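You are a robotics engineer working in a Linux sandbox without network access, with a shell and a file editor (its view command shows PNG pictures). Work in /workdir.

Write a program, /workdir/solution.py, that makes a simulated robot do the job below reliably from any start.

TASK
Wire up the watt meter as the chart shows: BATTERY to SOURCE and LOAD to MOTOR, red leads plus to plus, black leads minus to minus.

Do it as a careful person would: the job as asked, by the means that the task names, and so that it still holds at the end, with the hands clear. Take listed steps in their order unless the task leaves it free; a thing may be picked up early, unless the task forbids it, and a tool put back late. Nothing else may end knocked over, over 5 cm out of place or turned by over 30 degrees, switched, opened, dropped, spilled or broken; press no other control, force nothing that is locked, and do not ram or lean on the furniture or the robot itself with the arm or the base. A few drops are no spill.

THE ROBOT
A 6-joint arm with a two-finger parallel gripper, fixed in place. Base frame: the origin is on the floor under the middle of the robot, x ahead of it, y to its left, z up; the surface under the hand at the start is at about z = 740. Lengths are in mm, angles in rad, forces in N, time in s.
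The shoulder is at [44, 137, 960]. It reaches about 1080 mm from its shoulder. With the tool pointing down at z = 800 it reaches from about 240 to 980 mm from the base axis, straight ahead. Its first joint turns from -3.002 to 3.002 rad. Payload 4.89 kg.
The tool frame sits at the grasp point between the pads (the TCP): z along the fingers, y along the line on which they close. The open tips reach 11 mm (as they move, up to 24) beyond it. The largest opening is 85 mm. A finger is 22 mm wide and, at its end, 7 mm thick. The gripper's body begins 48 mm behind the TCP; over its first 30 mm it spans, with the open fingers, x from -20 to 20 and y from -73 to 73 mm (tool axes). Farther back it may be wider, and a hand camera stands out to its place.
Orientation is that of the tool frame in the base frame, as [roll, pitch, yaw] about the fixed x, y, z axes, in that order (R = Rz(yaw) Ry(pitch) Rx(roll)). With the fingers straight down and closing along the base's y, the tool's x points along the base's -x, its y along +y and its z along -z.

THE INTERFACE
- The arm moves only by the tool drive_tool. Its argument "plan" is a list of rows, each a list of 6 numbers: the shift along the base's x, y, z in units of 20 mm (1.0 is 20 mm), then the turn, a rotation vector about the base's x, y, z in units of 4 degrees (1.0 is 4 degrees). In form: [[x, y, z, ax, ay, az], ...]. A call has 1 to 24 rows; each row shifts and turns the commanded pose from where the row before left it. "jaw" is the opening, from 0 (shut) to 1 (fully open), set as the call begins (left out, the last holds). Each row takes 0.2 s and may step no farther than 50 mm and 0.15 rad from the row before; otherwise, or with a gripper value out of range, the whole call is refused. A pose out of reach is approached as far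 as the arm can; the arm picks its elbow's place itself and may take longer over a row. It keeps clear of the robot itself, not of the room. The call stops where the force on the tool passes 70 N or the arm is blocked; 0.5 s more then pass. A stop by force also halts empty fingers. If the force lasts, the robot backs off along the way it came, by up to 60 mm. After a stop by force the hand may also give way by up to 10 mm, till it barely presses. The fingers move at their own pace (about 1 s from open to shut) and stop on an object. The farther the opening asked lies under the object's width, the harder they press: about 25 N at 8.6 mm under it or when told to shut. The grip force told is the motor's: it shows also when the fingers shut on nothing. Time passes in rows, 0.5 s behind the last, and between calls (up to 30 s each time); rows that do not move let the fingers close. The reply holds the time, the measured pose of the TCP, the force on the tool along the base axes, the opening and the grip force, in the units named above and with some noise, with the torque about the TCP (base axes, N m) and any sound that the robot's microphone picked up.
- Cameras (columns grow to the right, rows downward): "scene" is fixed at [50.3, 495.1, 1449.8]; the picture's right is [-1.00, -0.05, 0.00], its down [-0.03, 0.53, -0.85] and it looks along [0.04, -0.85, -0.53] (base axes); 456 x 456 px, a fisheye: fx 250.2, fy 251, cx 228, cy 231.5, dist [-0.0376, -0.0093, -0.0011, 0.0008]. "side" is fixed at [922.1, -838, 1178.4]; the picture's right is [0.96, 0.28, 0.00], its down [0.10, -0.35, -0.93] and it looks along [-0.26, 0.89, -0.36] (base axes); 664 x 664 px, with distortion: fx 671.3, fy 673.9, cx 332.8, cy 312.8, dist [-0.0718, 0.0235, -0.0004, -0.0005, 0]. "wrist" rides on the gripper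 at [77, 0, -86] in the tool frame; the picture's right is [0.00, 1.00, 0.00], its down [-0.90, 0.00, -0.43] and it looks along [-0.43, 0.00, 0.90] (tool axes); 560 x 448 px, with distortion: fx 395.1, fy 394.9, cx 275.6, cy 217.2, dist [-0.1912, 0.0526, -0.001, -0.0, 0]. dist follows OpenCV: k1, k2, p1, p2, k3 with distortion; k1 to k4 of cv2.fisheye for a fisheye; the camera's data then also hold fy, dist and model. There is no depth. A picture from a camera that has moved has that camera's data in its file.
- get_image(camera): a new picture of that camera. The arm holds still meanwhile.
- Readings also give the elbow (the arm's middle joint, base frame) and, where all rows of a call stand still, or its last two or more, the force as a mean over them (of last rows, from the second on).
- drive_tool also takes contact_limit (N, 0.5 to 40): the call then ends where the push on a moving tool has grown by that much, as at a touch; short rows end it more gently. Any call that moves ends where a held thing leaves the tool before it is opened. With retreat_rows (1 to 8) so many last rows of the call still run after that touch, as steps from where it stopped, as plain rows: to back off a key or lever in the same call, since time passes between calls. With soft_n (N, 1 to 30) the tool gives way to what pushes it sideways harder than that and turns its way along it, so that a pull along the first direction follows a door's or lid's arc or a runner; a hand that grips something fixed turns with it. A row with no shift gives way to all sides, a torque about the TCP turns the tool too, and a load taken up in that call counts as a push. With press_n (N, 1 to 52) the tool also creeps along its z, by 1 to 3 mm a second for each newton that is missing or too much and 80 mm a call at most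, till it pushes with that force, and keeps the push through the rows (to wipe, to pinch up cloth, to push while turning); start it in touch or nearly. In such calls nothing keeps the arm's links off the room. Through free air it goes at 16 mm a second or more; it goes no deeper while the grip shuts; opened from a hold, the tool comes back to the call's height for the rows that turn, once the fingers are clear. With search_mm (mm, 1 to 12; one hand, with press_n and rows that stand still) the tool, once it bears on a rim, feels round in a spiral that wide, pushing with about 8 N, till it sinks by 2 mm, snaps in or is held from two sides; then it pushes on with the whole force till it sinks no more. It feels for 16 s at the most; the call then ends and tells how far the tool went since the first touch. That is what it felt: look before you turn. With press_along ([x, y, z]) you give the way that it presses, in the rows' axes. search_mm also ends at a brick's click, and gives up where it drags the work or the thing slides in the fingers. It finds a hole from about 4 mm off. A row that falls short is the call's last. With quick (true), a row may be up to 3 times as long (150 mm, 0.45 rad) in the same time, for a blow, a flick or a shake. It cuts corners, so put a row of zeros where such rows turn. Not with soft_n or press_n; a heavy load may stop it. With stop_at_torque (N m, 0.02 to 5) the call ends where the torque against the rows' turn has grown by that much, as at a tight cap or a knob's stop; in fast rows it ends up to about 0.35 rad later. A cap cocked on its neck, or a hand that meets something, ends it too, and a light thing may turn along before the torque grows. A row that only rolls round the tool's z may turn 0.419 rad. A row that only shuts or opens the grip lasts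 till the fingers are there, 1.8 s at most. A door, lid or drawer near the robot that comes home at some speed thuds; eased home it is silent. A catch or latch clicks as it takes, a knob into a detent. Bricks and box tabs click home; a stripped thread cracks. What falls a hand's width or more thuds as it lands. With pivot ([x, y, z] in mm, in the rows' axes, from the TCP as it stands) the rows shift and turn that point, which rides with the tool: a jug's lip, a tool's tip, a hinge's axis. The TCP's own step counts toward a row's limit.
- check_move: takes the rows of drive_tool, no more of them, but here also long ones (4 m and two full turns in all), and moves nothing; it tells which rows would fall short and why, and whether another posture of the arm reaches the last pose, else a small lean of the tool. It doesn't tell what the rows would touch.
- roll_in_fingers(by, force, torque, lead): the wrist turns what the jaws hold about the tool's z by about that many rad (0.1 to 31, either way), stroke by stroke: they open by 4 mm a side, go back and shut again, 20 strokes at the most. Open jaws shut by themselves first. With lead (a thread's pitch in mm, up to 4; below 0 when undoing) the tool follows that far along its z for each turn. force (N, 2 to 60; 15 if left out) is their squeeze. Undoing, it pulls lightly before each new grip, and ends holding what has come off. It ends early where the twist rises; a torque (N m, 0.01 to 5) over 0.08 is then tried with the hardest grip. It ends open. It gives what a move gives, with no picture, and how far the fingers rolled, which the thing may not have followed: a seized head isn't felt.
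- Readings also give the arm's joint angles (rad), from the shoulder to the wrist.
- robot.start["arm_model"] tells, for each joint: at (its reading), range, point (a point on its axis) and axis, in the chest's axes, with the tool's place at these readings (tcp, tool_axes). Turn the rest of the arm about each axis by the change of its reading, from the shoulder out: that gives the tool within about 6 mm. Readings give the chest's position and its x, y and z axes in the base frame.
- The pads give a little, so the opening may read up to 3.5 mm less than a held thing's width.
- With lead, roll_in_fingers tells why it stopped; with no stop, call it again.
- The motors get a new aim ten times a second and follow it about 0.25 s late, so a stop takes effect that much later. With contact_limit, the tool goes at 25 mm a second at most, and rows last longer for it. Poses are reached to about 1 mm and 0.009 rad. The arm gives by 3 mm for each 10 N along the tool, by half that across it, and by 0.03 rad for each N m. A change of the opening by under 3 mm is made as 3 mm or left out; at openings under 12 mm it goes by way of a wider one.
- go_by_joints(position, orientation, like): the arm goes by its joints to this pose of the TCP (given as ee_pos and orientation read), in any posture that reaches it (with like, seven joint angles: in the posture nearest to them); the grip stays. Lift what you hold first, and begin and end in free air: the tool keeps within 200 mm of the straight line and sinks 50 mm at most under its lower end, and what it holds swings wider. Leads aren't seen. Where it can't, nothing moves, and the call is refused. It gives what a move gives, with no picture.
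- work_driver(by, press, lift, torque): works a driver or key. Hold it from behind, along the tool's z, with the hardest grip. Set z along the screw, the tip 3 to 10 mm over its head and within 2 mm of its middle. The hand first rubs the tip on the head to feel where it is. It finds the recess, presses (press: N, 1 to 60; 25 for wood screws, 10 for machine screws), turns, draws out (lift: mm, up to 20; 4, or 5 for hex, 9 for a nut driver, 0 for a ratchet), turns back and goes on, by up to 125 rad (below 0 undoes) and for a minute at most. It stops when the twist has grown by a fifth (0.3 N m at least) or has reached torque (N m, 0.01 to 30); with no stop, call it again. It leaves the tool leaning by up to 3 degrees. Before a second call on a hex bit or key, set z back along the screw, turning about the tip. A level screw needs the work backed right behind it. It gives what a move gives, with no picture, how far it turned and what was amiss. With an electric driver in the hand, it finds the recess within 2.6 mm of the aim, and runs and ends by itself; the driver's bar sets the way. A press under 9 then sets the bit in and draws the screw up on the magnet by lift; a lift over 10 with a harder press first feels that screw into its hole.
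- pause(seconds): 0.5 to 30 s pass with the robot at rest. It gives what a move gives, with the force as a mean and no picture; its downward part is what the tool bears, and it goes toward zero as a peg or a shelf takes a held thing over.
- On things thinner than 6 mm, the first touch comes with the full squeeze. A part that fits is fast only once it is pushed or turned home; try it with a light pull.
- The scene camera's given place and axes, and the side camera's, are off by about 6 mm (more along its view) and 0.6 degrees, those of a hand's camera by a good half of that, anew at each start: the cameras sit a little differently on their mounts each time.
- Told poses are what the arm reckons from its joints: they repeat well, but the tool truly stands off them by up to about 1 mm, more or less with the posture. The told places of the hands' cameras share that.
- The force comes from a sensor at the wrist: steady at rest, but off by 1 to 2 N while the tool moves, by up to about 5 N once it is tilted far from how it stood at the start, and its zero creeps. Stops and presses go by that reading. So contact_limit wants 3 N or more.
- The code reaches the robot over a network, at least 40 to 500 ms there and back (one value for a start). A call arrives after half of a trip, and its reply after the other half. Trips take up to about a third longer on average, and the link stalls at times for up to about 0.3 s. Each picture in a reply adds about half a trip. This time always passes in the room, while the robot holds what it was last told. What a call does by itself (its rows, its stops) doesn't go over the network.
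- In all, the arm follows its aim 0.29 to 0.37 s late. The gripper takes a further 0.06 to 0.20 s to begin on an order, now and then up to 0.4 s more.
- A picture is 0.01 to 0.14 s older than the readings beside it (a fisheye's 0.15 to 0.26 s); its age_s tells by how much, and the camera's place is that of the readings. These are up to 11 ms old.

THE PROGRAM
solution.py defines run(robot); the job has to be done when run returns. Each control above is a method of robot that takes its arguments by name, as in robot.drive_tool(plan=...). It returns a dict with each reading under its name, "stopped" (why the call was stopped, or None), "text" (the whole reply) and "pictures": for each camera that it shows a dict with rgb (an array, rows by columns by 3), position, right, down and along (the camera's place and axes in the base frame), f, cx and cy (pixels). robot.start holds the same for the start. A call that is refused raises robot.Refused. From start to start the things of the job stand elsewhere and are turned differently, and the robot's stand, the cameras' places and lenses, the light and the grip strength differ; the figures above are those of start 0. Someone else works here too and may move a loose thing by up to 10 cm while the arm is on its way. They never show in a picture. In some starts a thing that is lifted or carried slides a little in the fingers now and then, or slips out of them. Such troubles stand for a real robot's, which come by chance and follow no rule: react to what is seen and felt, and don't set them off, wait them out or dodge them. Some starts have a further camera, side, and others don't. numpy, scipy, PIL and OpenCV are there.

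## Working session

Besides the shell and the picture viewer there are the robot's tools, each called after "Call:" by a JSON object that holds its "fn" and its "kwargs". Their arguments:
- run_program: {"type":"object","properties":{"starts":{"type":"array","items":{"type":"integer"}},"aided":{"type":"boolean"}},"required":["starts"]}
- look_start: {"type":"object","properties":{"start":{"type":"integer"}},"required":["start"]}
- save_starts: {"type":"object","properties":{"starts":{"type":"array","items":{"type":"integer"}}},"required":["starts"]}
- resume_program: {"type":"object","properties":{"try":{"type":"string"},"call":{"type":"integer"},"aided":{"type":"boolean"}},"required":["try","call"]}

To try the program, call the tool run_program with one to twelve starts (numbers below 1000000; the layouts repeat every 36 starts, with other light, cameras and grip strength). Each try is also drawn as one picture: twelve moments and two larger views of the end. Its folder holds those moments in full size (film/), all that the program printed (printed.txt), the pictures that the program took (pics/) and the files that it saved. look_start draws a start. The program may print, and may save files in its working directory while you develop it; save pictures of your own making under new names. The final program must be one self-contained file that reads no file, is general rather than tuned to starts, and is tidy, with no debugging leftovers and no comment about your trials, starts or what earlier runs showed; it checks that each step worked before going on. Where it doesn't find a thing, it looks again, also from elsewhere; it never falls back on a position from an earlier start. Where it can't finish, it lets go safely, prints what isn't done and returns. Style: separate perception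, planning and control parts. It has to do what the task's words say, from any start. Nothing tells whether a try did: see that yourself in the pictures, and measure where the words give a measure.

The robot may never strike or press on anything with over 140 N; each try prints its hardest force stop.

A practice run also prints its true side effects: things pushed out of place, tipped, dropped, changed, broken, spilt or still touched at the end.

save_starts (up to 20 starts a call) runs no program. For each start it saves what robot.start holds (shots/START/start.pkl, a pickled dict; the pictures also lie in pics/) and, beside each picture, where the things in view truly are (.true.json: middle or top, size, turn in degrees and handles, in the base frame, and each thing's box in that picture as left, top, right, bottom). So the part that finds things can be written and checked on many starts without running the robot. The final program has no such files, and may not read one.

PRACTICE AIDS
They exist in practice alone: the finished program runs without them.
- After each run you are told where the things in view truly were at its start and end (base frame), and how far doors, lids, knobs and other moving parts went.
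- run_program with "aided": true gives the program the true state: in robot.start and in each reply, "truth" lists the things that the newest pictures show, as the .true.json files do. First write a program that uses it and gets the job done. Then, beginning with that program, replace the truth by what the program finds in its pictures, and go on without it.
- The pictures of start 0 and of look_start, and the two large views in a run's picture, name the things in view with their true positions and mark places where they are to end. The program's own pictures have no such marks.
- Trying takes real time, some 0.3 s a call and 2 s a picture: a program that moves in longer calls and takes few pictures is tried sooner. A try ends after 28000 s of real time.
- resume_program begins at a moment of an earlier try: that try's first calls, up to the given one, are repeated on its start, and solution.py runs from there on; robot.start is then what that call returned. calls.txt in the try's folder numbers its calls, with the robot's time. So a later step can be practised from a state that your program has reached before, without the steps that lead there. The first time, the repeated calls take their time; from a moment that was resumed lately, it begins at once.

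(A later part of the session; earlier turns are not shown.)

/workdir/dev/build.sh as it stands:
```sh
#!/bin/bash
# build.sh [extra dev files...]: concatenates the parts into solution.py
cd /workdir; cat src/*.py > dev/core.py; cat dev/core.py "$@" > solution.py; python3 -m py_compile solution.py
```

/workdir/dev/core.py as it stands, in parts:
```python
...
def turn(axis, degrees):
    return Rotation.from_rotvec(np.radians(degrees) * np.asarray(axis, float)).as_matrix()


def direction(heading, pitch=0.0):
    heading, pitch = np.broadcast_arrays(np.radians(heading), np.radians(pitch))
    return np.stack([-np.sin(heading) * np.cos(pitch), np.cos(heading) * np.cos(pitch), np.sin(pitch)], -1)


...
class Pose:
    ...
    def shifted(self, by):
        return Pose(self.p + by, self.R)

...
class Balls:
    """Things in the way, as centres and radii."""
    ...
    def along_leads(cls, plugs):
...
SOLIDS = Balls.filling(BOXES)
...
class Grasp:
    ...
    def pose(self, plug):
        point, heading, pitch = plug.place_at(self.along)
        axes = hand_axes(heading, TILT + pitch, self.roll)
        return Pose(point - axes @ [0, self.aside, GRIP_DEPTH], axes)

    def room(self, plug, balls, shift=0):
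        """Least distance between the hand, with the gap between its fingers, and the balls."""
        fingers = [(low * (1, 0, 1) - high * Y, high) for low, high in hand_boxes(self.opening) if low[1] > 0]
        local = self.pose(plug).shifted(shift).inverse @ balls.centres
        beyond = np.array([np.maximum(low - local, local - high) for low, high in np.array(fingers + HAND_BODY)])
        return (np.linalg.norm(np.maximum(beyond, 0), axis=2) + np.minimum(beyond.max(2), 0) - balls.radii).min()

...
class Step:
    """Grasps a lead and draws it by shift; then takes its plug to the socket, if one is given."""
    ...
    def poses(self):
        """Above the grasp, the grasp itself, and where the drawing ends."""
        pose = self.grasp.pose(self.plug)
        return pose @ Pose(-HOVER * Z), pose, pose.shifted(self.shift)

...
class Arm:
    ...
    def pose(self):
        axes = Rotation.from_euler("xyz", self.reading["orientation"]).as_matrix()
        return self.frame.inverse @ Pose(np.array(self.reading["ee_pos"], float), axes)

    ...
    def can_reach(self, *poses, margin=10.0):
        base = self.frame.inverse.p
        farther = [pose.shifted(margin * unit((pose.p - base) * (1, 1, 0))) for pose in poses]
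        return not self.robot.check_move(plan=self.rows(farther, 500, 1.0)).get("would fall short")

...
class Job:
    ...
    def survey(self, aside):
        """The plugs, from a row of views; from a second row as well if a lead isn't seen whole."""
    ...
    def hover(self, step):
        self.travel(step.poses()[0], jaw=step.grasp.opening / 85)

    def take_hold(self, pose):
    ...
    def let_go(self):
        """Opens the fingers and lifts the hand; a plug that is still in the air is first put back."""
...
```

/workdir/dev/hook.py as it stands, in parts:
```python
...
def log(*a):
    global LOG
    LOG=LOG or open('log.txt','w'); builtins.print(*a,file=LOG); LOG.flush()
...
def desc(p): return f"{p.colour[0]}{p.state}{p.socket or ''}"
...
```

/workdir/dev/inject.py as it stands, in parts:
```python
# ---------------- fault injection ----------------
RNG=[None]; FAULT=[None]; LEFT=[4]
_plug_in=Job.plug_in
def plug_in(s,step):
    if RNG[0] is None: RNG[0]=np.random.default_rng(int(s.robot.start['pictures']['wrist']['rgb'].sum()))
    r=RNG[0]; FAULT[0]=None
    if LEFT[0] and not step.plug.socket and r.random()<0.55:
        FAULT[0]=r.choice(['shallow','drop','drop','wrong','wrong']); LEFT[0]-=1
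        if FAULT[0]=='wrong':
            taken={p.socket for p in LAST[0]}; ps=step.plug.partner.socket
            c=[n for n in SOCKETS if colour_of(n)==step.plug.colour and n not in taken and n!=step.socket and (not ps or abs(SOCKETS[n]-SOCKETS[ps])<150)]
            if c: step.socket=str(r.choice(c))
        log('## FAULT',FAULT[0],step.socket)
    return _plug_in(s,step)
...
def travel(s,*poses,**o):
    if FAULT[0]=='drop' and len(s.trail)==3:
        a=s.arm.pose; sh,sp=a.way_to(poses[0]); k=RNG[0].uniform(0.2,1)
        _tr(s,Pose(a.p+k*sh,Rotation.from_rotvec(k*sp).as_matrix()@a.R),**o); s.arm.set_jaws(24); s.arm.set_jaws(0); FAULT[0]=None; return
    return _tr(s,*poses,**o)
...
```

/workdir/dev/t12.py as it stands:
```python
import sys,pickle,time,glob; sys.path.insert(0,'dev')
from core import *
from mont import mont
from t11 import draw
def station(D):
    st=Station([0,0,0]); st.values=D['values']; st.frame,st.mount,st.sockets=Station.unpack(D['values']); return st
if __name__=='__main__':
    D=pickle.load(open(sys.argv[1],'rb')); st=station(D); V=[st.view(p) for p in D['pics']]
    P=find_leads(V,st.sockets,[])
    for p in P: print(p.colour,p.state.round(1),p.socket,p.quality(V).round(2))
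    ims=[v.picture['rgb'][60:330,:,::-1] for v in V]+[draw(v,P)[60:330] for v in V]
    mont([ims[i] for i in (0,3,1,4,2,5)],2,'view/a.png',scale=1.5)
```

View /workdir/view/a.png

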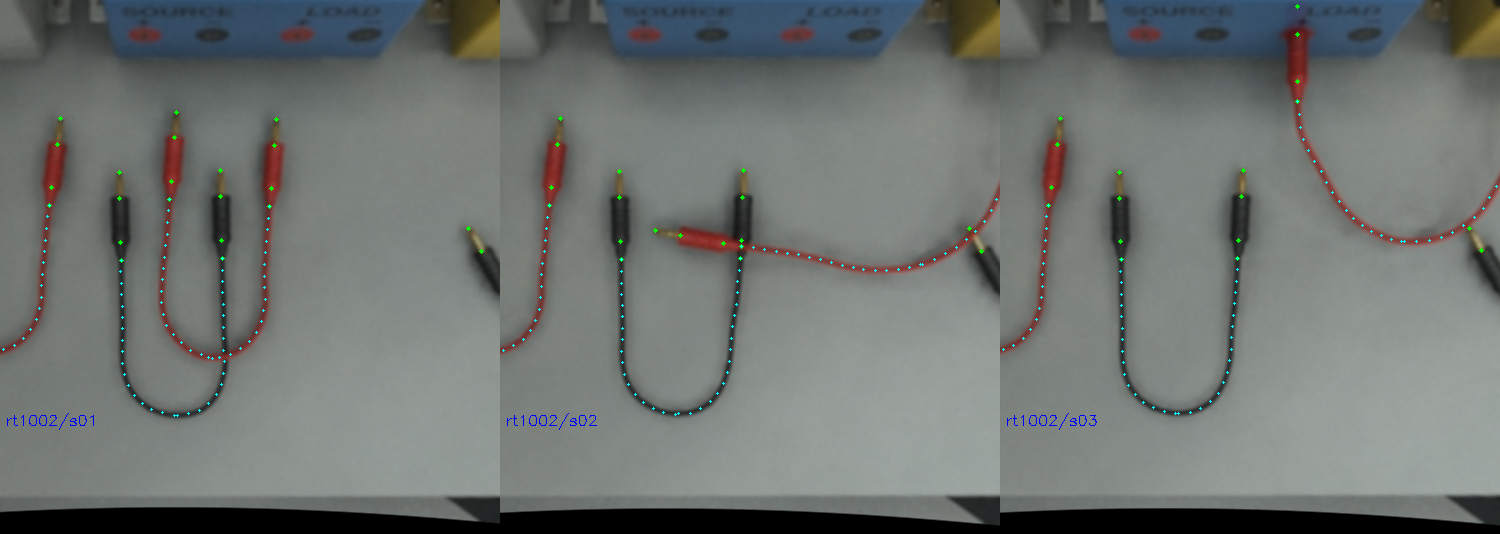

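```bash
cd /workdir; cat > dev/scramble.py <<'E'

# ---------------- scrambled layouts ----------------
_ms2=Job.measure_station
def ms2(s):
    ok=_ms2(s); r=np.random.default_rng(int(s.robot.start['pictures']['wrist']['rgb'].sum())+1)
    for k in range(3):
        P=s.survey(0); P=[p for p in P if p.partner]; r.shuffle(P)
        for p in P:
            g=Grasp(int(r.choice([33,90,135,160])),22); B=Balls.along_leads([o for o in P if o is not p])
            if g.room(p,B)<3 or g.room(p,SOLIDS)<5: continue
            sh=r.uniform(60,100)*direction(r.uniform(0,360)); a=g.pose(p); e=Pose(a.p+sh+4*Z,turn(Z,r.uniform(-50,50))@a.R); m=p.middle+sh
            if not (-215<m[0]<215 and -150<m[1]<-45 and -225<e.p[1]<-75 and abs(e.p[0])<220): continue
            st=Step(p,g,sh,None,0)
            if not s.arm.can_reach(*st.poses(),e): continue
            log('## SCRAMBLE',desc(p),g.along,sh)
            try:
                s.hover(st); s.take_hold(a); s.travel(s.arm.pose.shifted(20*Z),e.shifted(20*Z),e,step=8,contact_limit=5)
            except Setback as t: log('   scramble',t)
            s.let_go(); break
    return ok
Job.measure_station=ms2
E
sed -e "s/\['shallow','drop','drop','wrong','wrong'\]/['drop','drop','shallow']/" -e 's/LEFT=\[4\]/LEFT=[2]/' -e 's/<0.55/<0.3/' dev/inject.py > dev/inject2.py; dev/build.sh dev/hook.py dev/inject2.py dev/scramble.py
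```

```text
(no output)
```

Call:
{"fn": "run_program", "kwargs": {"starts": [75,76,78,79,80,81,82,84], "aided": true}}

```text
start 75: the program ran to its end; ended at 736 s after 1404 calls; force stops 0; side effects: none; picture: runs/021_start75/film.png
truly, at the start (base frame, mm): red test lead middle [557.0, -14.0, 743.0]; red banana plug middle [594.0, 64.0, 746.0], turned -46.0 degrees; red banana plug middle [636.0, 19.0, 746.0], turned -46.0 degrees; black test lead middle [650.0, -145.0, 743.0]; black banana plug middle [694.0, -71.0, 746.0], turned -52.0 degrees; black banana plug middle [732.0, -119.0, 746.0], turned -52.0 degrees; red test lead middle [769.0, -165.0, 743.0]; red banana plug middle [795.0, -83.0, 746.0], turned -39.0 degrees; red banana plug middle [843.0, -122.0, 746.0], turned -39.0 degrees; black test lead middle [811.0, -326.0, 743.0]; black banana plug middle [802.0, -240.0, 746.0], turned -15.0 degrees; black banana plug middle [862.0, -256.0, 746.0], turned -15.0 degrees; large motor bell middle [453.0, 141.0, 756.0], turned -45.0 degrees; brass nut middle [368.0, 184.0, 747.0], turned -45.0 degrees; copper stator middle [541.0, 223.0, 751.0], turned -45.0 degrees
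truly, at the end (base frame, mm): red test lead middle [688.0, 4.0, 767.0]; red banana plug middle [692.0, 103.0, 778.0], turned -45.0 degrees; red banana plug middle [785.0, 10.0, 778.0], turned -45.0 degrees; black test lead middle [711.0, -21.0, 769.0]; black banana plug middle [718.0, 76.0, 778.0], turned -45.0 degrees; black banana plug middle [812.0, -17.0, 778.0], turned -45.0 degrees; red test lead middle [842.0, -150.0, 766.0]; red banana plug middle [846.0, -51.0, 778.0], turned -45.0 degrees; red banana plug middle [939.0, -144.0, 778.0], turned -45.0 degrees; black test lead middle [907.0, -205.0, 763.0]; black banana plug middle [825.0, -190.0, 746.0], turned 64.0 degrees; black banana plug middle [846.0, -159.0, 753.0], turned 97.0 degrees; large motor bell middle [453.0, 141.0, 756.0], turned -45.0 degrees; copper stator middle [541.0, 223.0, 751.0], turned -45.0 degrees; brass nut middle [368.0, 184.0, 747.0], turned -45.0 degrees; wiring chart middle [957.0, 95.0, 873.0], turned -45.0 degrees
Not done: the black lead from LOAD - to MOTOR -.

start 76: the program ran to its end; ended at 780 s after 376 calls; force stops 0; side effects: none; picture: runs/021_start76/film.png
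truly, at the start (base frame, mm): red test lead middle [575.0, -39.0, 743.0]; red banana plug middle [637.0, 21.0, 746.0], turned -67.0 degrees; red banana plug middle [661.0, -36.0, 746.0], turned -67.0 degrees; black test lead middle [682.0, -208.0, 743.0]; black banana plug middle [704.0, -124.0, 746.0], turned -35.0 degrees; black banana plug middle [754.0, -160.0, 746.0], turned -35.0 degrees; red test lead middle [803.0, -273.0, 743.0]; red banana plug middle [796.0, -187.0, 746.0], turned -17.0 degrees; red banana plug middle [855.0, -205.0, 746.0], turned -17.0 degrees; black test lead middle [867.0, -340.0, 743.0]; black banana plug middle [908.0, -264.0, 746.0], turned -49.0 degrees; black banana plug middle [948.0, -311.0, 746.0], turned -49.0 degrees
truly, at the end (base frame, mm): red test lead middle [688.0, -66.0, 766.0]; red banana plug middle [692.0, 32.0, 778.0], turned -45.0 degrees; red banana plug middle [785.0, -61.0, 778.0], turned -45.0 degrees; black test lead middle [711.0, -91.0, 767.0]; black banana plug middle [718.0, 6.0, 778.0], turned -45.0 degrees; black banana plug middle [812.0, -88.0, 778.0], turned -45.0 degrees; red test lead middle [842.0, -221.0, 768.0]; red banana plug middle [846.0, -122.0, 778.0], turned -45.0 degrees; red banana plug middle [939.0, -215.0, 778.0], turned -45.0 degrees; black test lead middle [866.0, -246.0, 765.0]; black banana plug middle [873.0, -149.0, 778.0], turned -45.0 degrees; black banana plug middle [966.0, -242.0, 778.0], turned -45.0 degrees; large motor bell middle [453.0, 71.0, 756.0], turned -45.0 degrees; copper stator middle [541.0, 152.0, 751.0], turned -45.0 degrees; wiring chart middle [957.0, 24.0, 873.0], turned -45.0 degrees; brass nut middle [368.0, 113.0, 747.0], turned -45.0 degrees
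All four leads are plugged in as the chart shows.

start 78: the program ran to its end; ended at 717 s after 391 calls; force stops 0; side effects: none; picture: runs/021_start78/film.png
truly, at the start (base frame, mm): red test lead middle [606.0, -20.0, 743.0]; red banana plug middle [635.0, 61.0, 746.0], turned -41.0 degrees; red banana plug middle [682.0, 21.0, 746.0], turned -41.0 degrees; black test lead middle [683.0, -80.0, 743.0]; black banana plug middle [734.0, -11.0, 746.0], turned -57.0 degrees; black banana plug middle [768.0, -63.0, 746.0], turned -57.0 degrees; red test lead middle [837.0, -178.0, 743.0]; red banana plug middle [820.0, -93.0, 746.0], turned -9.0 degrees; red banana plug middle [881.0, -105.0, 746.0], turned -11.0 degrees; black test lead middle [872.0, -216.0, 744.0]; black banana plug middle [928.0, -150.0, 746.0], turned -61.0 degrees; black banana plug middle [957.0, -204.0, 746.0], turned -61.0 degrees; large motor bell middle [488.0, 177.0, 756.0], turned -45.0 degrees; copper stator middle [576.0, 258.0, 751.0], turned -45.0 degrees; brass nut middle [403.0, 219.0, 747.0], turned -45.0 degrees
truly, at the end (base frame, mm): red test lead middle [723.0, 39.0, 767.0]; red banana plug middle [727.0, 139.0, 778.0], turned -45.0 degrees; red banana plug middle [820.0, 45.0, 778.0], turned -45.0 degrees; black test lead middle [747.0, 14.0, 769.0]; black banana plug middle [754.0, 112.0, 778.0], turned -45.0 degrees; black banana plug middle [847.0, 18.0, 778.0], turned -45.0 degrees; red test lead middle [877.0, -115.0, 769.0]; red banana plug middle [881.0, -16.0, 778.0], turned -45.0 degrees; red banana plug middle [974.0, -109.0, 778.0], turned -45.0 degrees; black test lead middle [901.0, -140.0, 767.0]; black banana plug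 middle [908.0, -42.0, 778.0], turned -45.0 degrees; black banana plug middle [1001.0, -136.0, 778.0], turned -45.0 degrees; large motor bell middle [488.0, 177.0, 756.0], turned -45.0 degrees; copper stator middle [576.0, 258.0, 751.0], turned -45.0 degrees; wiring chart middle [993.0, 130.0, 873.0], turned -45.0 degrees; brass nut middle [403.0, 219.0, 747.0], turned -45.0 degrees
All four leads are plugged in as the chart shows.

start 79: the program ran to its end; ended at 713 s after 493 calls; force stops 0; side effects: none; picture: runs/021_start79/film.png
truly, at the start (base frame, mm): red test lead middle [554.0, -72.0, 743.0]; red banana plug middle [606.0, -4.0, 746.0], turned -58.0 degrees; red banana plug middle [638.0, -56.0, 746.0], turned -58.0 degrees; black test lead middle [656.0, -191.0, 743.0]; black banana plug middle [686.0, -110.0, 746.0], turned -41.0 degrees; black banana plug middle [732.0, -151.0, 746.0], turned -41.0 degrees; red test lead middle [773.0, -265.0, 743.0]; red banana plug middle [810.0, -187.0, 746.0], turned -47.0 degrees; red banana plug middle [852.0, -233.0, 746.0], turned -47.0 degrees; black test lead middle [796.0, -338.0, 743.0]; black banana plug middle [862.0, -282.0, 746.0], turned -71.0 degrees; black banana plug middle [882.0, -341.0, 746.0], turned -71.0 degrees
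truly, at the end (base frame, mm): red test lead middle [688.0, -68.0, 768.0]; red banana plug middle [692.0, 32.0, 778.0], turned -45.0 degrees; red banana plug middle [785.0, -61.0, 778.0], turned -45.0 degrees; black test lead middle [712.0, -92.0, 767.0]; black banana plug middle [718.0, 6.0, 778.0], turned -45.0 degrees; black banana plug middle [812.0, -88.0, 778.0], turned -45.0 degrees; red test lead middle [894.0, -280.0, 768.0]; red banana plug middle [939.0, -215.0, 778.0], turned -45.0 degrees; red banana plug middle [824.0, -255.0, 751.0], turned 77.0 degrees; black test lead middle [867.0, -245.0, 762.0]; black banana plug middle [873.0, -149.0, 778.0], turned -45.0 degrees; black banana plug middle [966.0, -242.0, 778.0], turned -45.0 degrees; large motor bell middle [453.0, 71.0, 756.0], turned -45.0 degrees; copper stator middle [541.0, 152.0, 751.0], turned -45.0 degrees; brass nut middle [368.0, 113.0, 747.0], turned -45.0 degrees; wiring chart middle [957.0, 24.0, 873.0], turned -45.0 degrees
Not done: the red lead from LOAD + to MOTOR +.

start 80: the program ran to its end; ended at 963 s after 527 calls; force stops 1, the hardest at 113 N; side effects: none; picture: runs/021_start80/film.png
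truly, at the start (base frame, mm): red test lead middle [628.0, -114.0, 744.0]; red banana plug middle [610.0, -30.0, 746.0], turned -9.0 degrees; red banana plug middle [672.0, -39.0, 746.0], turned -10.0 degrees; black test lead middle [647.0, -155.0, 743.0]; black banana plug middle [712.0, -98.0, 746.0], turned -70.0 degrees; black banana plug middle [734.0, -157.0, 746.0], turned -70.0 degrees; red test lead middle [772.0, -285.0, 743.0]; red banana plug middle [795.0, -202.0, 746.0], turned -37.0 degrees; red banana plug middle [845.0, -239.0, 746.0], turned -37.0 degrees; black test lead middle [868.0, -360.0, 743.0]; black banana plug middle [888.0, -276.0, 746.0], turned -34.0 degrees; black banana plug middle [939.0, -310.0, 746.0], turned -34.0 degrees; large motor bell middle [453.0, 71.0, 756.0], turned -45.0 degrees; copper stator middle [541.0, 152.0, 751.0], turned -45.0 degrees; brass nut middle [368.0, 113.0, 747.0], turned -45.0 degrees
truly, at the end (base frame, mm): red test lead middle [687.0, -67.0, 770.0]; red banana plug middle [692.0, 32.0, 778.0], turned -45.0 degrees; red banana plug middle [785.0, -61.0, 778.0], turned -45.0 degrees; black test lead middle [715.0, -82.0, 765.0]; black banana plug middle [718.0, 6.0, 778.0], turned -45.0 degrees; black banana plug middle [812.0, -88.0, 778.0], turned -45.0 degrees; red test lead middle [843.0, -217.0, 758.0]; red banana plug middle [846.0, -122.0, 778.0], turned -45.0 degrees; red banana plug middle [939.0, -215.0, 778.0], turned -45.0 degrees; black test lead middle [868.0, -244.0, 791.0]; black banana plug middle [871.0, -150.0, 778.0], turned -45.0 degrees; black banana plug middle [966.0, -242.0, 778.0], turned -45.0 degrees; large motor bell middle [453.0, 71.0, 756.0], turned -45.0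 degrees; copper stator middle [541.0, 152.0, 751.0], turned -45.0 degrees; wiring chart middle [957.0, 24.0, 873.0], turned -45.0 degrees; brass nut middle [368.0, 113.0, 747.0], turned -45.0 degrees
All four leads are plugged in as the chart shows.

start 81: the program ran to its end; ended at 670 s after 358 calls; force stops 0; side effects: none; picture: runs/021_start81/film.png
truly, at the start (base frame, mm): red test lead middle [630.0, -118.0, 743.0]; red banana plug middle [614.0, -34.0, 746.0], turned -11.0 degrees; red banana plug middle [675.0, -45.0, 746.0], turned -11.0 degrees; black test lead middle [652.0, -212.0, 743.0]; black banana plug middle [678.0, -129.0, 746.0], turned -38.0 degrees; black banana plug middle [727.0, -168.0, 746.0], turned -38.0 degrees; red test lead middle [761.0, -258.0, 743.0]; red banana plug middle [784.0, -176.0, 746.0], turned -37.0 degrees; red banana plug middle [834.0, -213.0, 746.0], turned -37.0 degrees; black test lead middle [770.0, -382.0, 743.0]; black banana plug middle [795.0, -299.0, 746.0], turned -37.0 degrees; black banana plug middle [844.0, -337.0, 746.0], turned -37.0 degrees
truly, at the end (base frame, mm): red test lead middle [688.0, -67.0, 767.0]; red banana plug middle [692.0, 33.0, 778.0], turned -45.0 degrees; red banana plug middle [785.0, -61.0, 778.0], turned -45.0 degrees; black test lead middle [711.0, -92.0, 769.0]; black banana plug middle [718.0, 6.0, 778.0], turned -45.0 degrees; black banana plug middle [812.0, -88.0, 778.0], turned -45.0 degrees; red test lead middle [842.0, -221.0, 767.0]; red banana plug middle [846.0, -122.0, 778.0], turned -45.0 degrees; red banana plug middle [939.0, -215.0, 778.0], turned -45.0 degrees; black test lead middle [866.0, -246.0, 769.0]; black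 banana plug middle [872.0, -149.0, 778.0], turned -45.0 degrees; black banana plug middle [966.0, -242.0, 778.0], turned -45.0 degrees; large motor bell middle [453.0, 71.0, 756.0], turned -45.0 degrees; copper stator middle [541.0, 152.0, 751.0], turned -45.0 degrees; wiring chart middle [957.0, 24.0, 873.0], turned -45.0 degrees; brass nut middle [368.0, 113.0, 747.0], turned -45.0 degrees
All four leads are plugged in as the chart shows.

start 82: the program ran to its end; ended at 883 s after 530 calls; force stops 1, the hardest at 106 N; side effects: none; picture: runs/021_start82/film.png
truly, at the start (base frame, mm): red test lead middle [575.0, -46.0, 743.0]; red banana plug middle [605.0, 35.0, 746.0], turned -41.0 degrees; red banana plug middle [651.0, -6.0, 746.0], turned -41.0 degrees; black test lead middle [672.0, -111.0, 743.0]; black banana plug middle [745.0, -65.0, 746.0], turned -79.0 degrees; black banana plug middle [757.0, -125.0, 746.0], turned -79.0 degrees; red test lead middle [745.0, -201.0, 743.0]; red banana plug middle [813.0, -148.0, 746.0], turned -73.0 degrees; red banana plug middle [831.0, -208.0, 746.0], turned -73.0 degrees; black test lead middle [820.0, -314.0, 743.0]; black banana plug middle [861.0, -238.0, 746.0], turned -49.0 degrees; black banana plug middle [901.0, -284.0, 746.0], turned -49.0 degrees; large motor bell middle [453.0, 71.0, 756.0], turned -45.0 degrees; copper stator middle [541.0, 152.0, 751.0], turned -45.0 degrees; brass nut middle [368.0, 113.0, 747.0], turned -45.0 degrees; wiring chart middle [957.0, 24.0, 873.0], turned -45.0 degrees
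truly, at the end (base frame, mm): red test lead middle [738.0, -68.0, 787.0]; red banana plug middle [691.0, 31.0, 778.0], turned -43.0 degrees; red banana plug middle [790.0, -104.0, 790.0], turned -87.0 degrees; black test lead middle [770.0, -66.0, 778.0]; black banana plug middle [719.0, 5.0, 778.0], turned -43.0 degrees; black banana plug middle [811.0, -88.0, 778.0], turned 107.0 degrees; red test lead middle [841.0, -221.0, 772.0]; red banana plug middle [846.0, -122.0, 778.0], turned -45.0 degrees; red banana plug middle [939.0, -215.0, 778.0], turned -45.0 degrees; black test lead middle [868.0, -248.0, 767.0]; black banana plug middle [873.0, -149.0, 778.0], turned -45.0 degrees; black banana plug middle [966.0, -242.0, 778.0], turned -45.0 degrees; wing rib middle [917.0, -440.0, 758.0], turned -45.0 degrees; wing rib middle [945.0, -459.0, 758.0], turned -45.0 degrees; rib holder middle [944.0, -484.0, 746.0], turned -45.0 degrees; wing rib middle [958.0, -494.0, 758.0], turned -45.0 degrees
Not done: the red lead from BATTERY + to SOURCE +.

start 84: the program ran to its end; ended at 1344 s after 648 calls; force stops 0; side effects: none; picture: runs/021_start84/film.png
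truly, at the start (base frame, mm): red test lead middle [265.0, -408.0, 743.0]; red banana plug middle [348.0, -430.0, 746.0], turned -126.0 degrees; red banana plug middle [312.0, -480.0, 746.0], turned -126.0 degrees; black test lead middle [303.0, -530.0, 743.0]; black banana plug middle [388.0, -515.0, 746.0], turned -101.0 degrees; black banana plug middle [376.0, -576.0, 746.0], turned -101.0 degrees; red test lead middle [302.0, -632.0, 743.0]; red banana plug middle [388.0, -624.0, 746.0], turned -106.0 degrees; red banana plug middle [371.0, -683.0, 746.0], turned -106.0 degrees; black test lead middle [249.0, -773.0, 743.0]; black banana plug middle [329.0, -740.0, 746.0], turned -89.0 degrees; black banana plug middle [330.0, -802.0, 746.0], turned -89.0 degrees
truly, at the end (base frame, mm): red test lead middle [389.0, -482.0, 767.0]; red banana plug middle [462.0, -416.0, 778.0], turned -90.0 degrees; red banana plug middle [462.0, -548.0, 778.0], turned -90.0 degrees; black test lead middle [389.0, -520.0, 763.0]; black banana plug middle [462.0, -454.0, 778.0], turned -90.0 degrees; black banana plug middle [462.0, -586.0, 778.0], turned -90.0 degrees; red test lead middle [389.0, -701.0, 768.0]; red banana plug middle [462.0, -634.0, 778.0], turned -90.0 degrees; red banana plug middle [462.0, -766.0, 778.0], turned -90.0 degrees; black test lead middle [280.0, -530.0, 744.0]; black banana plug middle [301.0, -604.0, 747.0], turned -178.0 degrees; black banana plug middle [322.0, -593.0, 746.0], turned -135.0 degrees; wiring chart middle [644.0, -610.0, 873.0], turned -90.0 degrees; wing rib middle [288.0, -909.0, 758.0], turned -90.0 degrees; wing rib middle [294.0, -943.0, 758.0], turned -90.0 degrees; rib holder middle [275.0, -960.0, 746.0],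 turned -90.0 degrees
Not done: the black lead from LOAD - to MOTOR -.
```

```bash
cd /workdir; ls; ls runs | tail -30; wc -l src/*.py; python3 dev/ev.py 021
```

```text
__pycache__
dev
pics
runs
shots
solution.py
src
src_v1
src_v2
start0
view
018_start62
018_start63
018_start67
018_start68
018_start70
018_start71
018_start77
018_start83
018_start90
018_start96
019_start1001
019_start1002
019_start1003
019_start1004
019_start1005
019_start1006
019_start1007
019_start1008
019_start1009
019_start1010
019_start139
019_start142
021_start75
021_start76
021_start78
021_start79
021_start80
021_start81
021_start82
021_start84
  121 src/00_head.py
  118 src/10_view.py
  117 src/20_station.py
  148 src/30_plugs.py
   77 src/35_cables.py
  224 src/40_plan.py
   79 src/50_arm.py
  271 src/60_job.py
 1155 total
021_start75 BAD depth -95.3..18.0 | steps 12 minroom -9.3 covered 0 | grip 27 presnap [12, 18, 19, 12, 13, 13] maxF 23.1 wig 6 drags 0 looks 7 | short 0
       ## SCRAMBLE r[ 73.3 -67.2   6.    5.2  -1.9] 90 [77.1 -7.9  0. ]
       ## SCRAMBLE b[ 186.8 -148.6    6.    28.6   -1.2] 33 [-49.9  66.6   0. ]
       ## FAULT shallow BATTERY +
       ## FAULT shallow BATTERY -
       ## BATTERY -: the fingers don't hold the plug alone
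       ## LOAD -: a pose is out of reach
       ## LOAD -: a pose is out of reach
       ## LOAD -: a pose is out of reach
       ## Not done: the black lead from LOAD - to MOTOR -.
021_start76 PAIRS OK depth 18.0..18.6 | steps 11 minroom 0.4 covered 2 | grip 27 presnap [14, 12, 14, 14, 14, 13, 14, 14] maxF 21.3 wig 0 drags 1 looks 9 | short 0
       ## SCRAMBLE r[-226.7  -61.8    6.   -21.2   -3.1] 90 [ 55.5 -64.5   0. ]
       ## SCRAMBLE r[ 92.5 -67.4   5.2  28.   -1.2] 33 [-12.2 -67.2   0. ]
       ## SCRAMBLE r[  54.5 -123.4    5.2   25.5   -1.9] 90 [-65.8   4.6   0. ]
       ## FAULT drop MOTOR -
       ## MOTOR -: the fingers don't hold the plug alone
       ## FAULT shallow SOURCE -
021_start78 PAIRS OK depth 17.6..18.3 | steps 12 minroom 2.0 covered 1 | grip 34 presnap [15, 21, 12, 14, 15, 15, 15, 13] maxF 22.8 wig 3 drags 2 looks 8 | short 0
       ## SCRAMBLE r[  39.1 -112.2    6.    36.    -0.6] 135 [73.9  8.1  0. ]
       ## SCRAMBLE r[-142.  -129.8    5.     4.    -3.1] 135 [76.3 24.8  0. ]
       ## SCRAMBLE r[-102.8 -115.1    7.5   28.6   -4.4] 135 [10.6 65.9  0. ]
       ## FAULT shallow SOURCE +
       ## FAULT drop LOAD +
       ## LOAD +: the fingers don't hold the plug alone
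021_start79 BAD depth -92.9..16.8 | steps 9 minroom -0.8 covered 0 | grip 29 presnap [13, 14, 14, 13, 18, 14, 15] maxF 23.1 wig 9 drags 0 looks 8 | short 0
       ## SCRAMBLE r[107.4 -89.    4.5  -2.1  -0.6] 33 [-96.  -24.1   0. ]
       ## SCRAMBLE b[ -97.3 -120.3    5.2    4.     0. ] 33 [-42.7  43.8   0. ]
       ## SCRAMBLE r[ 42.2 -94.7   6.2 -14.5  -0.6] 135 [-77.2   9.9   0. ]
       ## FAULT shallow SOURCE +
       ## FAULT shallow BATTERY +
       ## Not done: the red lead from LOAD + to MOTOR +.
021_start80 PAIRS OK depth 15.5..17.8 | steps 20 minroom -7.1 covered 2 | grip 31 presnap [14, 13, 12, 14, 14, 15, 14, 13, 15] maxF 20.2 wig 0 drags 9 looks 9 | short 0
       ## SCRAMBLE r[  45.4 -108.2    6.     8.4   -1.2] 33 [-80.9 -18.9   0. ]
       ## SCRAMBLE r[ -34.4 -130.    17.2   42.8    8.1] 90 [60.2 78.9  0. ]
       ## SCRAMBLE r[  7.1 -87.3  10.   76.  -10. ] 90 [-77.1 -10.    0. ]
       ## FAULT drop BATTERY +
       ## BATTERY +: the fingers don't hold the plug alone
       ## dragging a red plug clear: stopped in row 8: the force on the tool changed by as much as was asked; the commanded pose now lies on the row's line, 
       ## dragging a black plug clear: the fingers don't hold the cable alone
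       ## dragging a black plug clear: the fingers don't hold the cable alone
       ## dragging a black plug clear: something lies under the fingers
       ## FAULT drop MOTOR -
       ## MOTOR -: the fingers don't hold the plug alone
021_start81 PAIRS OK depth 15.8..17.4 | steps 10 minroom 2.2 covered 1 | grip 33 presnap [13, 15, 12, 9, 15, 12, 21, 14] maxF 24.2 wig 3 drags 0 looks 9 | short 0
       ## SCRAMBLE b[ -27.  -132.5    5.5    6.5    0. ] 90 [38.5 58.4  0. ]
       ## SCRAMBLE r[-198.7 -116.1    4.2   34.8   -2.5] 90 [ 58.4 -22.    0. ]
       ## FAULT drop LOAD -
       ## LOAD -: the fingers don't hold the plug alone
       ## FAULT shallow BATTERY +
021_start82 BAD depth -9.2..17.7 | steps 15 minroom -6.2 covered 3 | grip 42 presnap [15, 19, 14, 14, 12, 15, 13, 17] maxF 35.4 wig 18 drags 4 looks 8 | short 12
       ## SCRAMBLE b[116.1 -87.2   5.5  -4.    0. ] 135 [-90.   11.5   0. ]
       ## SCRAMBLE b[-90.9 -46.2   6.2 -32.9  -2.5] 135 [ 15.7 -84.1   0. ]
       ## SCRAMBLE b[ -71.3 -142.3    5.8   -3.4   -1.2] 90 [-79.4   9.5   0. ]
       ## FAULT drop SOURCE +
       ## SOURCE +: the fingers don't hold the plug alone
       ## FAULT drop MOTOR +
       ## MOTOR +: the fingers don't hold the plug alone
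       ## dragging a black plug clear: stopped in row 12: the force on the tool changed by as much as was asked; the commanded pose now lies on the row's lin
       ## SOURCE -: the plug hasn't snapped in
       ## Not done: the red lead from BATTERY + to SOURCE +.
021_start84 BAD depth -144.4..16.6 | steps 32 minroom -7.4 covered 9 | grip 31 presnap [15, 10, 14, 16, 15, 13] maxF 22.6 wig 6 drags 17 looks 6 | short 0
       ## SCRAMBLE r[-183.3 -128.5    6.8  -35.4   -1.2] 135 [47.8 45.4  0. ]
       ## SCRAMBLE b[ 130.5 -148.8    4.8    0.4   -1.2] 33 [78.  45.9  0. ]
       ## SCRAMBLE r[  72.1 -105.8    5.   -15.1    0. ] 90 [ 60.6 -11.8   0. ]
       ## FAULT shallow SOURCE -
       ## MOTOR -: something lies under the fingers
       ## BATTERY +: stopped in row 3: the force on the tool changed by as much as was asked; the commanded pose now lies on the row's line, as far along as 
       ## LOAD -: something lies under the fingers
       ## BATTERY +: stopped in row 2: the force on the tool changed by as much as was asked; the commanded pose now lies on the row's line, as far along as 
       ## LOAD -: stopped in row 11: the force on the tool changed by as much as was asked; the commanded pose now lies on the row's line, as far along as th
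       ## LOAD -: something lies under the fingers
       ## LOAD -: stopped in row 11: the force on the tool changed by as much as was asked; the commanded pose now lies on the row's line, as far along as th
       ## LOAD -: something lies under the fingers
       ## Not done: the black lead from LOAD - to MOTOR -.
```

```bash
cd /workdir; cat src/00_head.py src/40_plan.py
```

```text
"""Wire up the watt meter: BATTERY to SOURCE and LOAD to MOTOR, red on plus, black on minus.

The program finds the three boxes, measures their sockets with the hand camera (calibrating that
camera on the way) and then repeats: look at the leads, choose a plug and its socket, pick the plug
up, push it home.  It ends when a fresh look shows every lead between its two sockets.

Lengths are in mm, forces in N, angles in degrees.  The bench frame has its origin on the bench top
under the middle of the meter's front; x runs to the right along the row of boxes, y into the
sockets, z up.  A heading is an angle about z, counted from y towards -x.
"""
import itertools
from dataclasses import dataclass, field, replace
from functools import cached_property

import cv2
import numpy as np
from scipy.optimize import least_squares
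from scipy.spatial.transform import Rotation

# ======================================================================================
# The things of the job
# ======================================================================================

X, Y, Z = np.eye(3)
BENCH_HEIGHT = 740.0
BENCH_FRONT = -270.0      # y of the bench's near edge

SOCKETS = {"BATTERY +": -194, "BATTERY -": -156, "SOURCE +": -62, "SOURCE -": -24,
           "LOAD +": 24, "LOAD -": 62, "MOTOR +": 156, "MOTOR -": 194}    # x of each socket
SOCKET_HEIGHT = 38.0
SOCKET_RADIUS = 9.5
CHART = [("BATTERY +", "SOURCE +"), ("BATTERY -", "SOURCE -"),
         ("LOAD +", "MOTOR +"), ("LOAD -", "MOTOR -")]                     # left end, right end

METER_HEIGHT = 80.0
BOXES = [((-223, 0, 0), (-127, 70, 90)), ((-81, 0, 0), (81, 70, METER_HEIGHT)),
         ((127, 0, 0), (223, 70, 76)), ((156, 15, 76), (194, 53, 125))]    # opposite corners

PIN, MIDDLE, PLUG_LENGTH = 16.0, 31.0, 54.0      # from the pin's tip: grip's front, its middle, the tail
PLUG_RADIUS, CABLE_RADIUS = 6.0, 2.0
PLUG_PROFILE = [(0, 1.5), (3, 2), (PIN - 0.1, 2), (PIN, 6), (43, 6), (46.5, 3.7), (PLUG_LENGTH, 2.6)]
CABLE_LENGTH = 228.0
COLOURS = ("red", "black")


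def colour_of(socket):
    return "red" if socket.endswith("+") else "black"


# ======================================================================================
# Geometry
# ======================================================================================

def unit(v):
    return v / np.linalg.norm(v, axis=-1, keepdims=True)


def turn(axis, degrees):
    return Rotation.from_rotvec(np.radians(degrees) * np.asarray(axis, float)).as_matrix()


def direction(heading, pitch=0.0):
    heading, pitch = np.broadcast_arrays(np.radians(heading), np.radians(pitch))
    return np.stack([-np.sin(heading) * np.cos(pitch), np.cos(heading) * np.cos(pitch), np.sin(pitch)], -1)


def angles_of(axis):
    """Heading and pitch of a unit vector."""
    return np.degrees([np.arctan2(-axis[0], axis[1]), np.arcsin(axis[2])])


def corners(box):
    return grid(*zip(*box)).reshape(-1, 3)


def grid(*ranges):
    """All combinations of the given values, with the coordinates in the last axis."""
    return np.stack(np.meshgrid(*ranges, indexing="ij"), -1).astype(float)


@dataclass
class Pose:
    p: np.ndarray = field(default_factory=lambda: np.zeros(3))
    R: np.ndarray = field(default_factory=lambda: np.eye(3))

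    def __matmul__(self, other):
        if isinstance(other, Pose):
            return Pose(self.p + self.R @ other.p, self.R @ other.R)
        return np.asarray(other, float) @ self.R.T + self.p

    @property
    def inverse(self):
        return Pose(-self.p @ self.R, self.R.T)

    def shifted(self, by):
        return Pose(self.p + by, self.R)

    def way_to(self, other):
        """The shift and the rotation vector (rad) that lead from this pose to the other."""
        return other.p - self.p, Rotation.from_matrix(other.R @ self.R.T).as_rotvec()


def hand_axes(heading=0.0, tilt=0.0, roll=0.0):
    """Fingers down, camera behind them; tilt swings the finger tips ahead, roll to the right."""
    return turn(Z, heading) @ turn(Y, -roll) @ turn(X, tilt) @ np.array([-Y, -X, -Z]).T


def finger_length(opening):
    """How far the finger tips reach beyond the TCP."""
    return np.sqrt(57.0 ** 2 - (opening / 2 - 5.5) ** 2) - 32.7


def hand_boxes(opening):
    """The two fingers, from tip to knuckle, as boxes in the tool frame."""
    inner, tip = opening / 2, finger_length(opening)
    finger = [((-11, inner, tip - 18), (11, inner + 7, tip)),
              ((-11, inner, tip - 38), (11, inner + 12, tip - 18)),
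              ((-18, inner, tip - 56), (18, inner + 22, tip - 42))]
    return [np.sort(np.multiply(box, (1, side, 1)), axis=0) for side in (-1, 1) for box in finger]


# ======================================================================================
# Planning: grasps
# ======================================================================================

TILT = 10.0          # keeps the knuckles off the boxes
GRIP_DEPTH = 20.0    # a held plug's axis crosses the tool's z this far beyond the TCP
HOVER = 65.0         # how far above a grasp the hand comes in and leaves
ROLLS = (0, 8, 16, 24)    # leaning towards the robot lengthens its reach
HAND_BODY = [((-22, -55, -80), (22, 55, -32)), ((-42, -42, -220), (42, 42, -80)), ((40, -35, -125), (105, 35, -62))]


@dataclass
class Balls:
    """Things in the way, as centres and radii."""
    centres: np.ndarray
    radii: np.ndarray

    @classmethod
    def filling(cls, boxes):
        cells = [grid(*(np.linspace(low, high, int(high - low) // 8 + 1) for low, high in zip(*box))) for box in boxes]
        return cls(np.vstack([points.reshape(-1, 3) for points in cells]), np.zeros(1))

    @classmethod
    def along_leads(cls, plugs):
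        along = np.arange(2, PLUG_LENGTH, 3)
        centres, radii = [[0, 0, -1e3]], [0]
        for plug in plugs:
            cable = np.vstack([plug.cable, (plug.cable[1:] + plug.cable[:-1]) / 2])
            centres += [*plug.at(along), *cable]
            radii += [*plug_radius(along), *[CABLE_RADIUS] * len(cable)]
        return cls(np.array(centres, float), np.array(radii, float))

    def cover(self, plug, length=47):
        """Whether one of them lies on or hangs over the plug's axis, up to this far from its tip."""
        offsets = self.centres[:, None] - plug.at(np.arange(2, length, 4))
        return bool(np.any((np.linalg.norm(offsets[..., :2], axis=2) < 5) & (offsets[..., 2] > 2)))


SOLIDS = Balls.filling(BOXES)


@dataclass(frozen=True)
class Grasp:
    along: float = 33.0      # the middle of the pads, from the pin's tip; beyond the tail it is on the cable
    opening: float = 24.0
    aside: float = 0.0       # the lead's offset from the middle between the open fingers
    roll: float = 0.0

    def pose(self, plug):
        point, heading, pitch = plug.place_at(self.along)
        axes = hand_axes(heading, TILT + pitch, self.roll)
        return Pose(point - axes @ [0, self.aside, GRIP_DEPTH], axes)

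    def room(self, plug, balls, shift=0):
        """Least distance between the hand, with the gap between its fingers, and the balls."""
        fingers = [(low * (1, 0, 1) - high * Y, high) for low, high in hand_boxes(self.opening) if low[1] > 0]
        local = self.pose(plug).shifted(shift).inverse @ balls.centres
        beyond = np.array([np.maximum(low - local, local - high) for low, high in np.array(fingers + HAND_BODY)])
        return (np.linalg.norm(np.maximum(beyond, 0), axis=2) + np.minimum(beyond.max(2), 0) - balls.radii).min()

    def cost(self, plug, leads, shift=0):
        if self.room(plug, SOLIDS, shift) < 2:
            return np.inf
        oddness = abs(self.along - 33) / (3 if self.along < PLUG_LENGTH else 15) + abs(self.aside) / 3
        return oddness + (24 - self.opening) / 3 + self.roll / 8 + 3 * max(0, 3 - self.room(plug, leads, shift))


LOOSE_GRASPS = [Grasp(along, opening, aside)
                for along in (33, 30, 37) for opening, aside in ((24, 0), (24, 3), (24, -3), (18, 0))]
SEATED_GRASPS = [Grasp(opening=20, roll=roll) for roll in ROLLS]
CABLE_GRASPS = [Grasp(along, 20) for along in (75, 90, 110, 135)]


def aiming_pose(held, tip, roll):
    """The tool's pose that puts the tip of a held plug (tool frame) there, pointing into the boxes.

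    One picture tells the plug's pitch only roughly, so a small one is left as it is.  The pose errs
    towards a raised tip, since a plug that points down jams in its socket.
    """
    _, pitch = angles_of(hand_axes(0, TILT) @ held.axis)
    sure_pitch = pitch - np.clip(pitch, -0.7, 3.3)
    axes = hand_axes(0, TILT + np.clip(0.7 - sure_pitch, -5, 15), roll)
    return Pose(tip - axes @ held.tip, axes)


# ======================================================================================
# Planning: what to do next
# ======================================================================================

OTHER_END = {one: other for pair in CHART for one, other in (pair, pair[::-1])}
HOME_DEPTH = 13.3    # a pin that is seen to stick in less deep hasn't snapped in


@dataclass
class Step:
    """Grasps a lead and draws it by shift; then takes its plug to the socket, if one is given."""
    plug: Plug
    grasp: Grasp
    shift: np.ndarray
    socket: str
    cost: float

    def poses(self):
        """Above the grasp, the grasp itself, and where the drawing ends."""
        pose = self.grasp.pose(self.plug)
        return pose @ Pose(-HOVER * Z), pose, pose.shifted(self.shift)

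    def likeness(self, other):
        """How much of a repetition this step would be after the other."""
        if self.socket != other.socket or not self.plug.overlaps(other.plug):
            return 0
        return 1 + (self.grasp == other.grasp) + (np.linalg.norm(self.shift - other.shift) < 30)


def is_home(plug):
    return plug.socket is not None and plug.tip[1] > HOME_DEPTH


def open_connections(plugs):
    """The connections of the chart that aren't made."""
    made = {(plug.socket, plug.partner.socket) for plug in plugs
            if plug.partner and is_home(plug) and is_home(plug.partner)}
    return [pair for pair in CHART if pair not in made]


def socket_for(plug, plugs):
    """Where a plug belongs, or None while that can't be told."""
    partner = plug.partner
    taken = {other.socket for other in plugs if other is not plug}
    if partner is None:
        return plug.socket
    if partner.socket:
        return None if OTHER_END[partner.socket] in taken else OTHER_END[partner.socket]
    if plug.socket and OTHER_END[plug.socket] not in taken:
        return plug.socket
    pairs = [pair for pair in CHART if colour_of(pair[0]) == plug.colour and not taken & set(pair)]
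    if not pairs:
        return None
    others = [other.middle[0] for other in plugs if other.colour == plug.colour and other not in (plug, partner)]
    left_lead = (plug.middle[0] + partner.middle[0]) / 2 < (np.mean(others) if others else 0)
    left_end = np.cross(plug.axis + partner.axis, plug.middle - partner.middle)[2] > 0
    return pairs[0 if left_lead else -1][0 if left_end else 1]


def order_cost(plug, socket, plugs):
    """Finish a lead before the next is begun, and so that no loose plug ends up under a lead's arch."""
    if plug.partner.socket:
        return -8
    here, there = SOCKETS[socket], SOCKETS[OTHER_END[socket]]
    sweep = np.radians(range(0, 181, 10))
    arch = np.c_[(here + there) / 2 + (here - there) / 2 * np.cos(sweep), -45 - 80 * np.sin(sweep)]
    buried = sum(np.linalg.norm(arch - other.middle[:2], axis=1).min() < 25
                 for other in plugs if not other.socket and other not in (plug, plug.partner))
    enclosed = next(name for name, x in SOCKETS.items() if min(here, there) < x < max(here, there))
    outer_end = abs(SOCKETS[enclosed] - here) < abs(SOCKETS[enclosed] - there)
    beside_arch = any(other.socket == enclosed for other in plugs)
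    return 2 * buried + outer_end * (25 if beside_arch else 2) + abs(plug.state[3]) / 40 - plug.middle[1] / 40


def has_slack(plug, grasp, shift):
    """Whether the cable lets the grasped point go that far from a seated other end."""
    if not (plug.partner and plug.partner.socket):
        return True
    point, heading, _ = plug.place_at(grasp.along)
    span = point + shift - 20 * direction(heading) - plug.partner.at(PLUG_LENGTH + 20)
    return np.linalg.norm(span) + 50 < CABLE_LENGTH + PLUG_LENGTH - grasp.along


def landing_cost(plug, shift, neighbours, leads):
    """How poorly a plug would lie after being dragged by shift."""
    moved = Plug(plug.colour, plug.state + np.r_[shift, 0, 0])
    if abs(moved.middle[0]) > 250 or moved.middle[1] < BENCH_FRONT + 70 or Grasp().room(moved, SOLIDS) < 5:
        return np.inf
    way = plug.middle + np.outer(np.linspace(0.2, 1, 5), shift)
    bumps = sum(np.linalg.norm(way - other.middle, axis=1).min() < 15 for other in neighbours)
    overhang = max(0, BENCH_FRONT + 15 - plug.cable[:, 1].min() - shift[1] / 2)
    cost = 6 * bumps + overhang / 10 + 4 * leads.cover(moved, 100) + 0.6 * max(0, 15 - Grasp().room(moved, leads))
    if plug.partner and plug.partner.socket:    # a sharply bent cable springs back
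        cost += max(0, 80 - abs(moved.middle[0] - plug.partner.middle[0])) / 4
    return cost


def drag_steps(plug, plugs, cost):
    """Ways to pull a plug into the open by its cable; most of that cable comes along and is no obstacle."""
    neighbours = [other for other in plugs if other is not plug]
    leads = Balls.along_leads(neighbours)
    staying = Balls.along_leads([replace(other, cable=other.cable[:4]) if other is plug.partner else other
                                 for other in neighbours])
    efforts = {grasp: grasp.cost(plug, leads) for grasp in CABLE_GRASPS}
    for angle, length in itertools.product(range(-90, 91, 30), (35, 55, 80, 110)):
        shift = -length * direction(plug.state[3] + angle)
        outcome = length / 40 + (angle / 70) ** 2 + landing_cost(plug, shift, neighbours, staying)
        for grasp, effort in efforts.items():
            if outcome < np.inf and has_slack(plug, grasp, shift) and grasp.room(plug, SOLIDS, shift) > 2:
                brushing = max(0, 3 - min(grasp.room(plug, staying, part * shift) for part in (0.3, 0.6, 1)))
                yield Step(plug, grasp, shift, None, cost + effort + outcome + brushing)


def steps_for(plug, plugs):
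    socket = socket_for(plug, plugs)
    leads = Balls.along_leads([other for other in plugs if other is not plug])
    if plug.socket:
        if socket and not (socket == plug.socket and is_home(plug)):
            shift, cost = (0 * Y, -10) if socket == plug.socket else (-30 * Y, 40)
            yield from (Step(plug, grasp, shift, socket, cost + grasp.cost(plug, leads)) for grasp in SEATED_GRASPS)
    elif socket:
        cost, covered = order_cost(plug, socket, plugs), leads.cover(plug)
        shift = 3 * Z - 25 * covered * direction(plug.state[3])
        for grasp in LOOSE_GRASPS:
            trouble = covered * (4 + max(0, 3 - grasp.room(plug, leads, shift)))
            yield Step(plug, grasp, shift, socket, cost + trouble + grasp.cost(plug, leads))
        yield from drag_steps(plug, plugs, cost + 9)
    else:
        yield from drag_steps(plug, plugs, 50)


def possible_steps(plugs, tried):
    """The ways to go on, the most promising first; what was tried before counts less."""
    steps = [step for plug in plugs for step in steps_for(plug, plugs)]
    for step in steps:
        step.cost += 5 * sum(step.likeness(earlier) for earlier in tried)
    return sorted((step for step in steps if step.cost < 100), key=lambda step: step.cost)
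```

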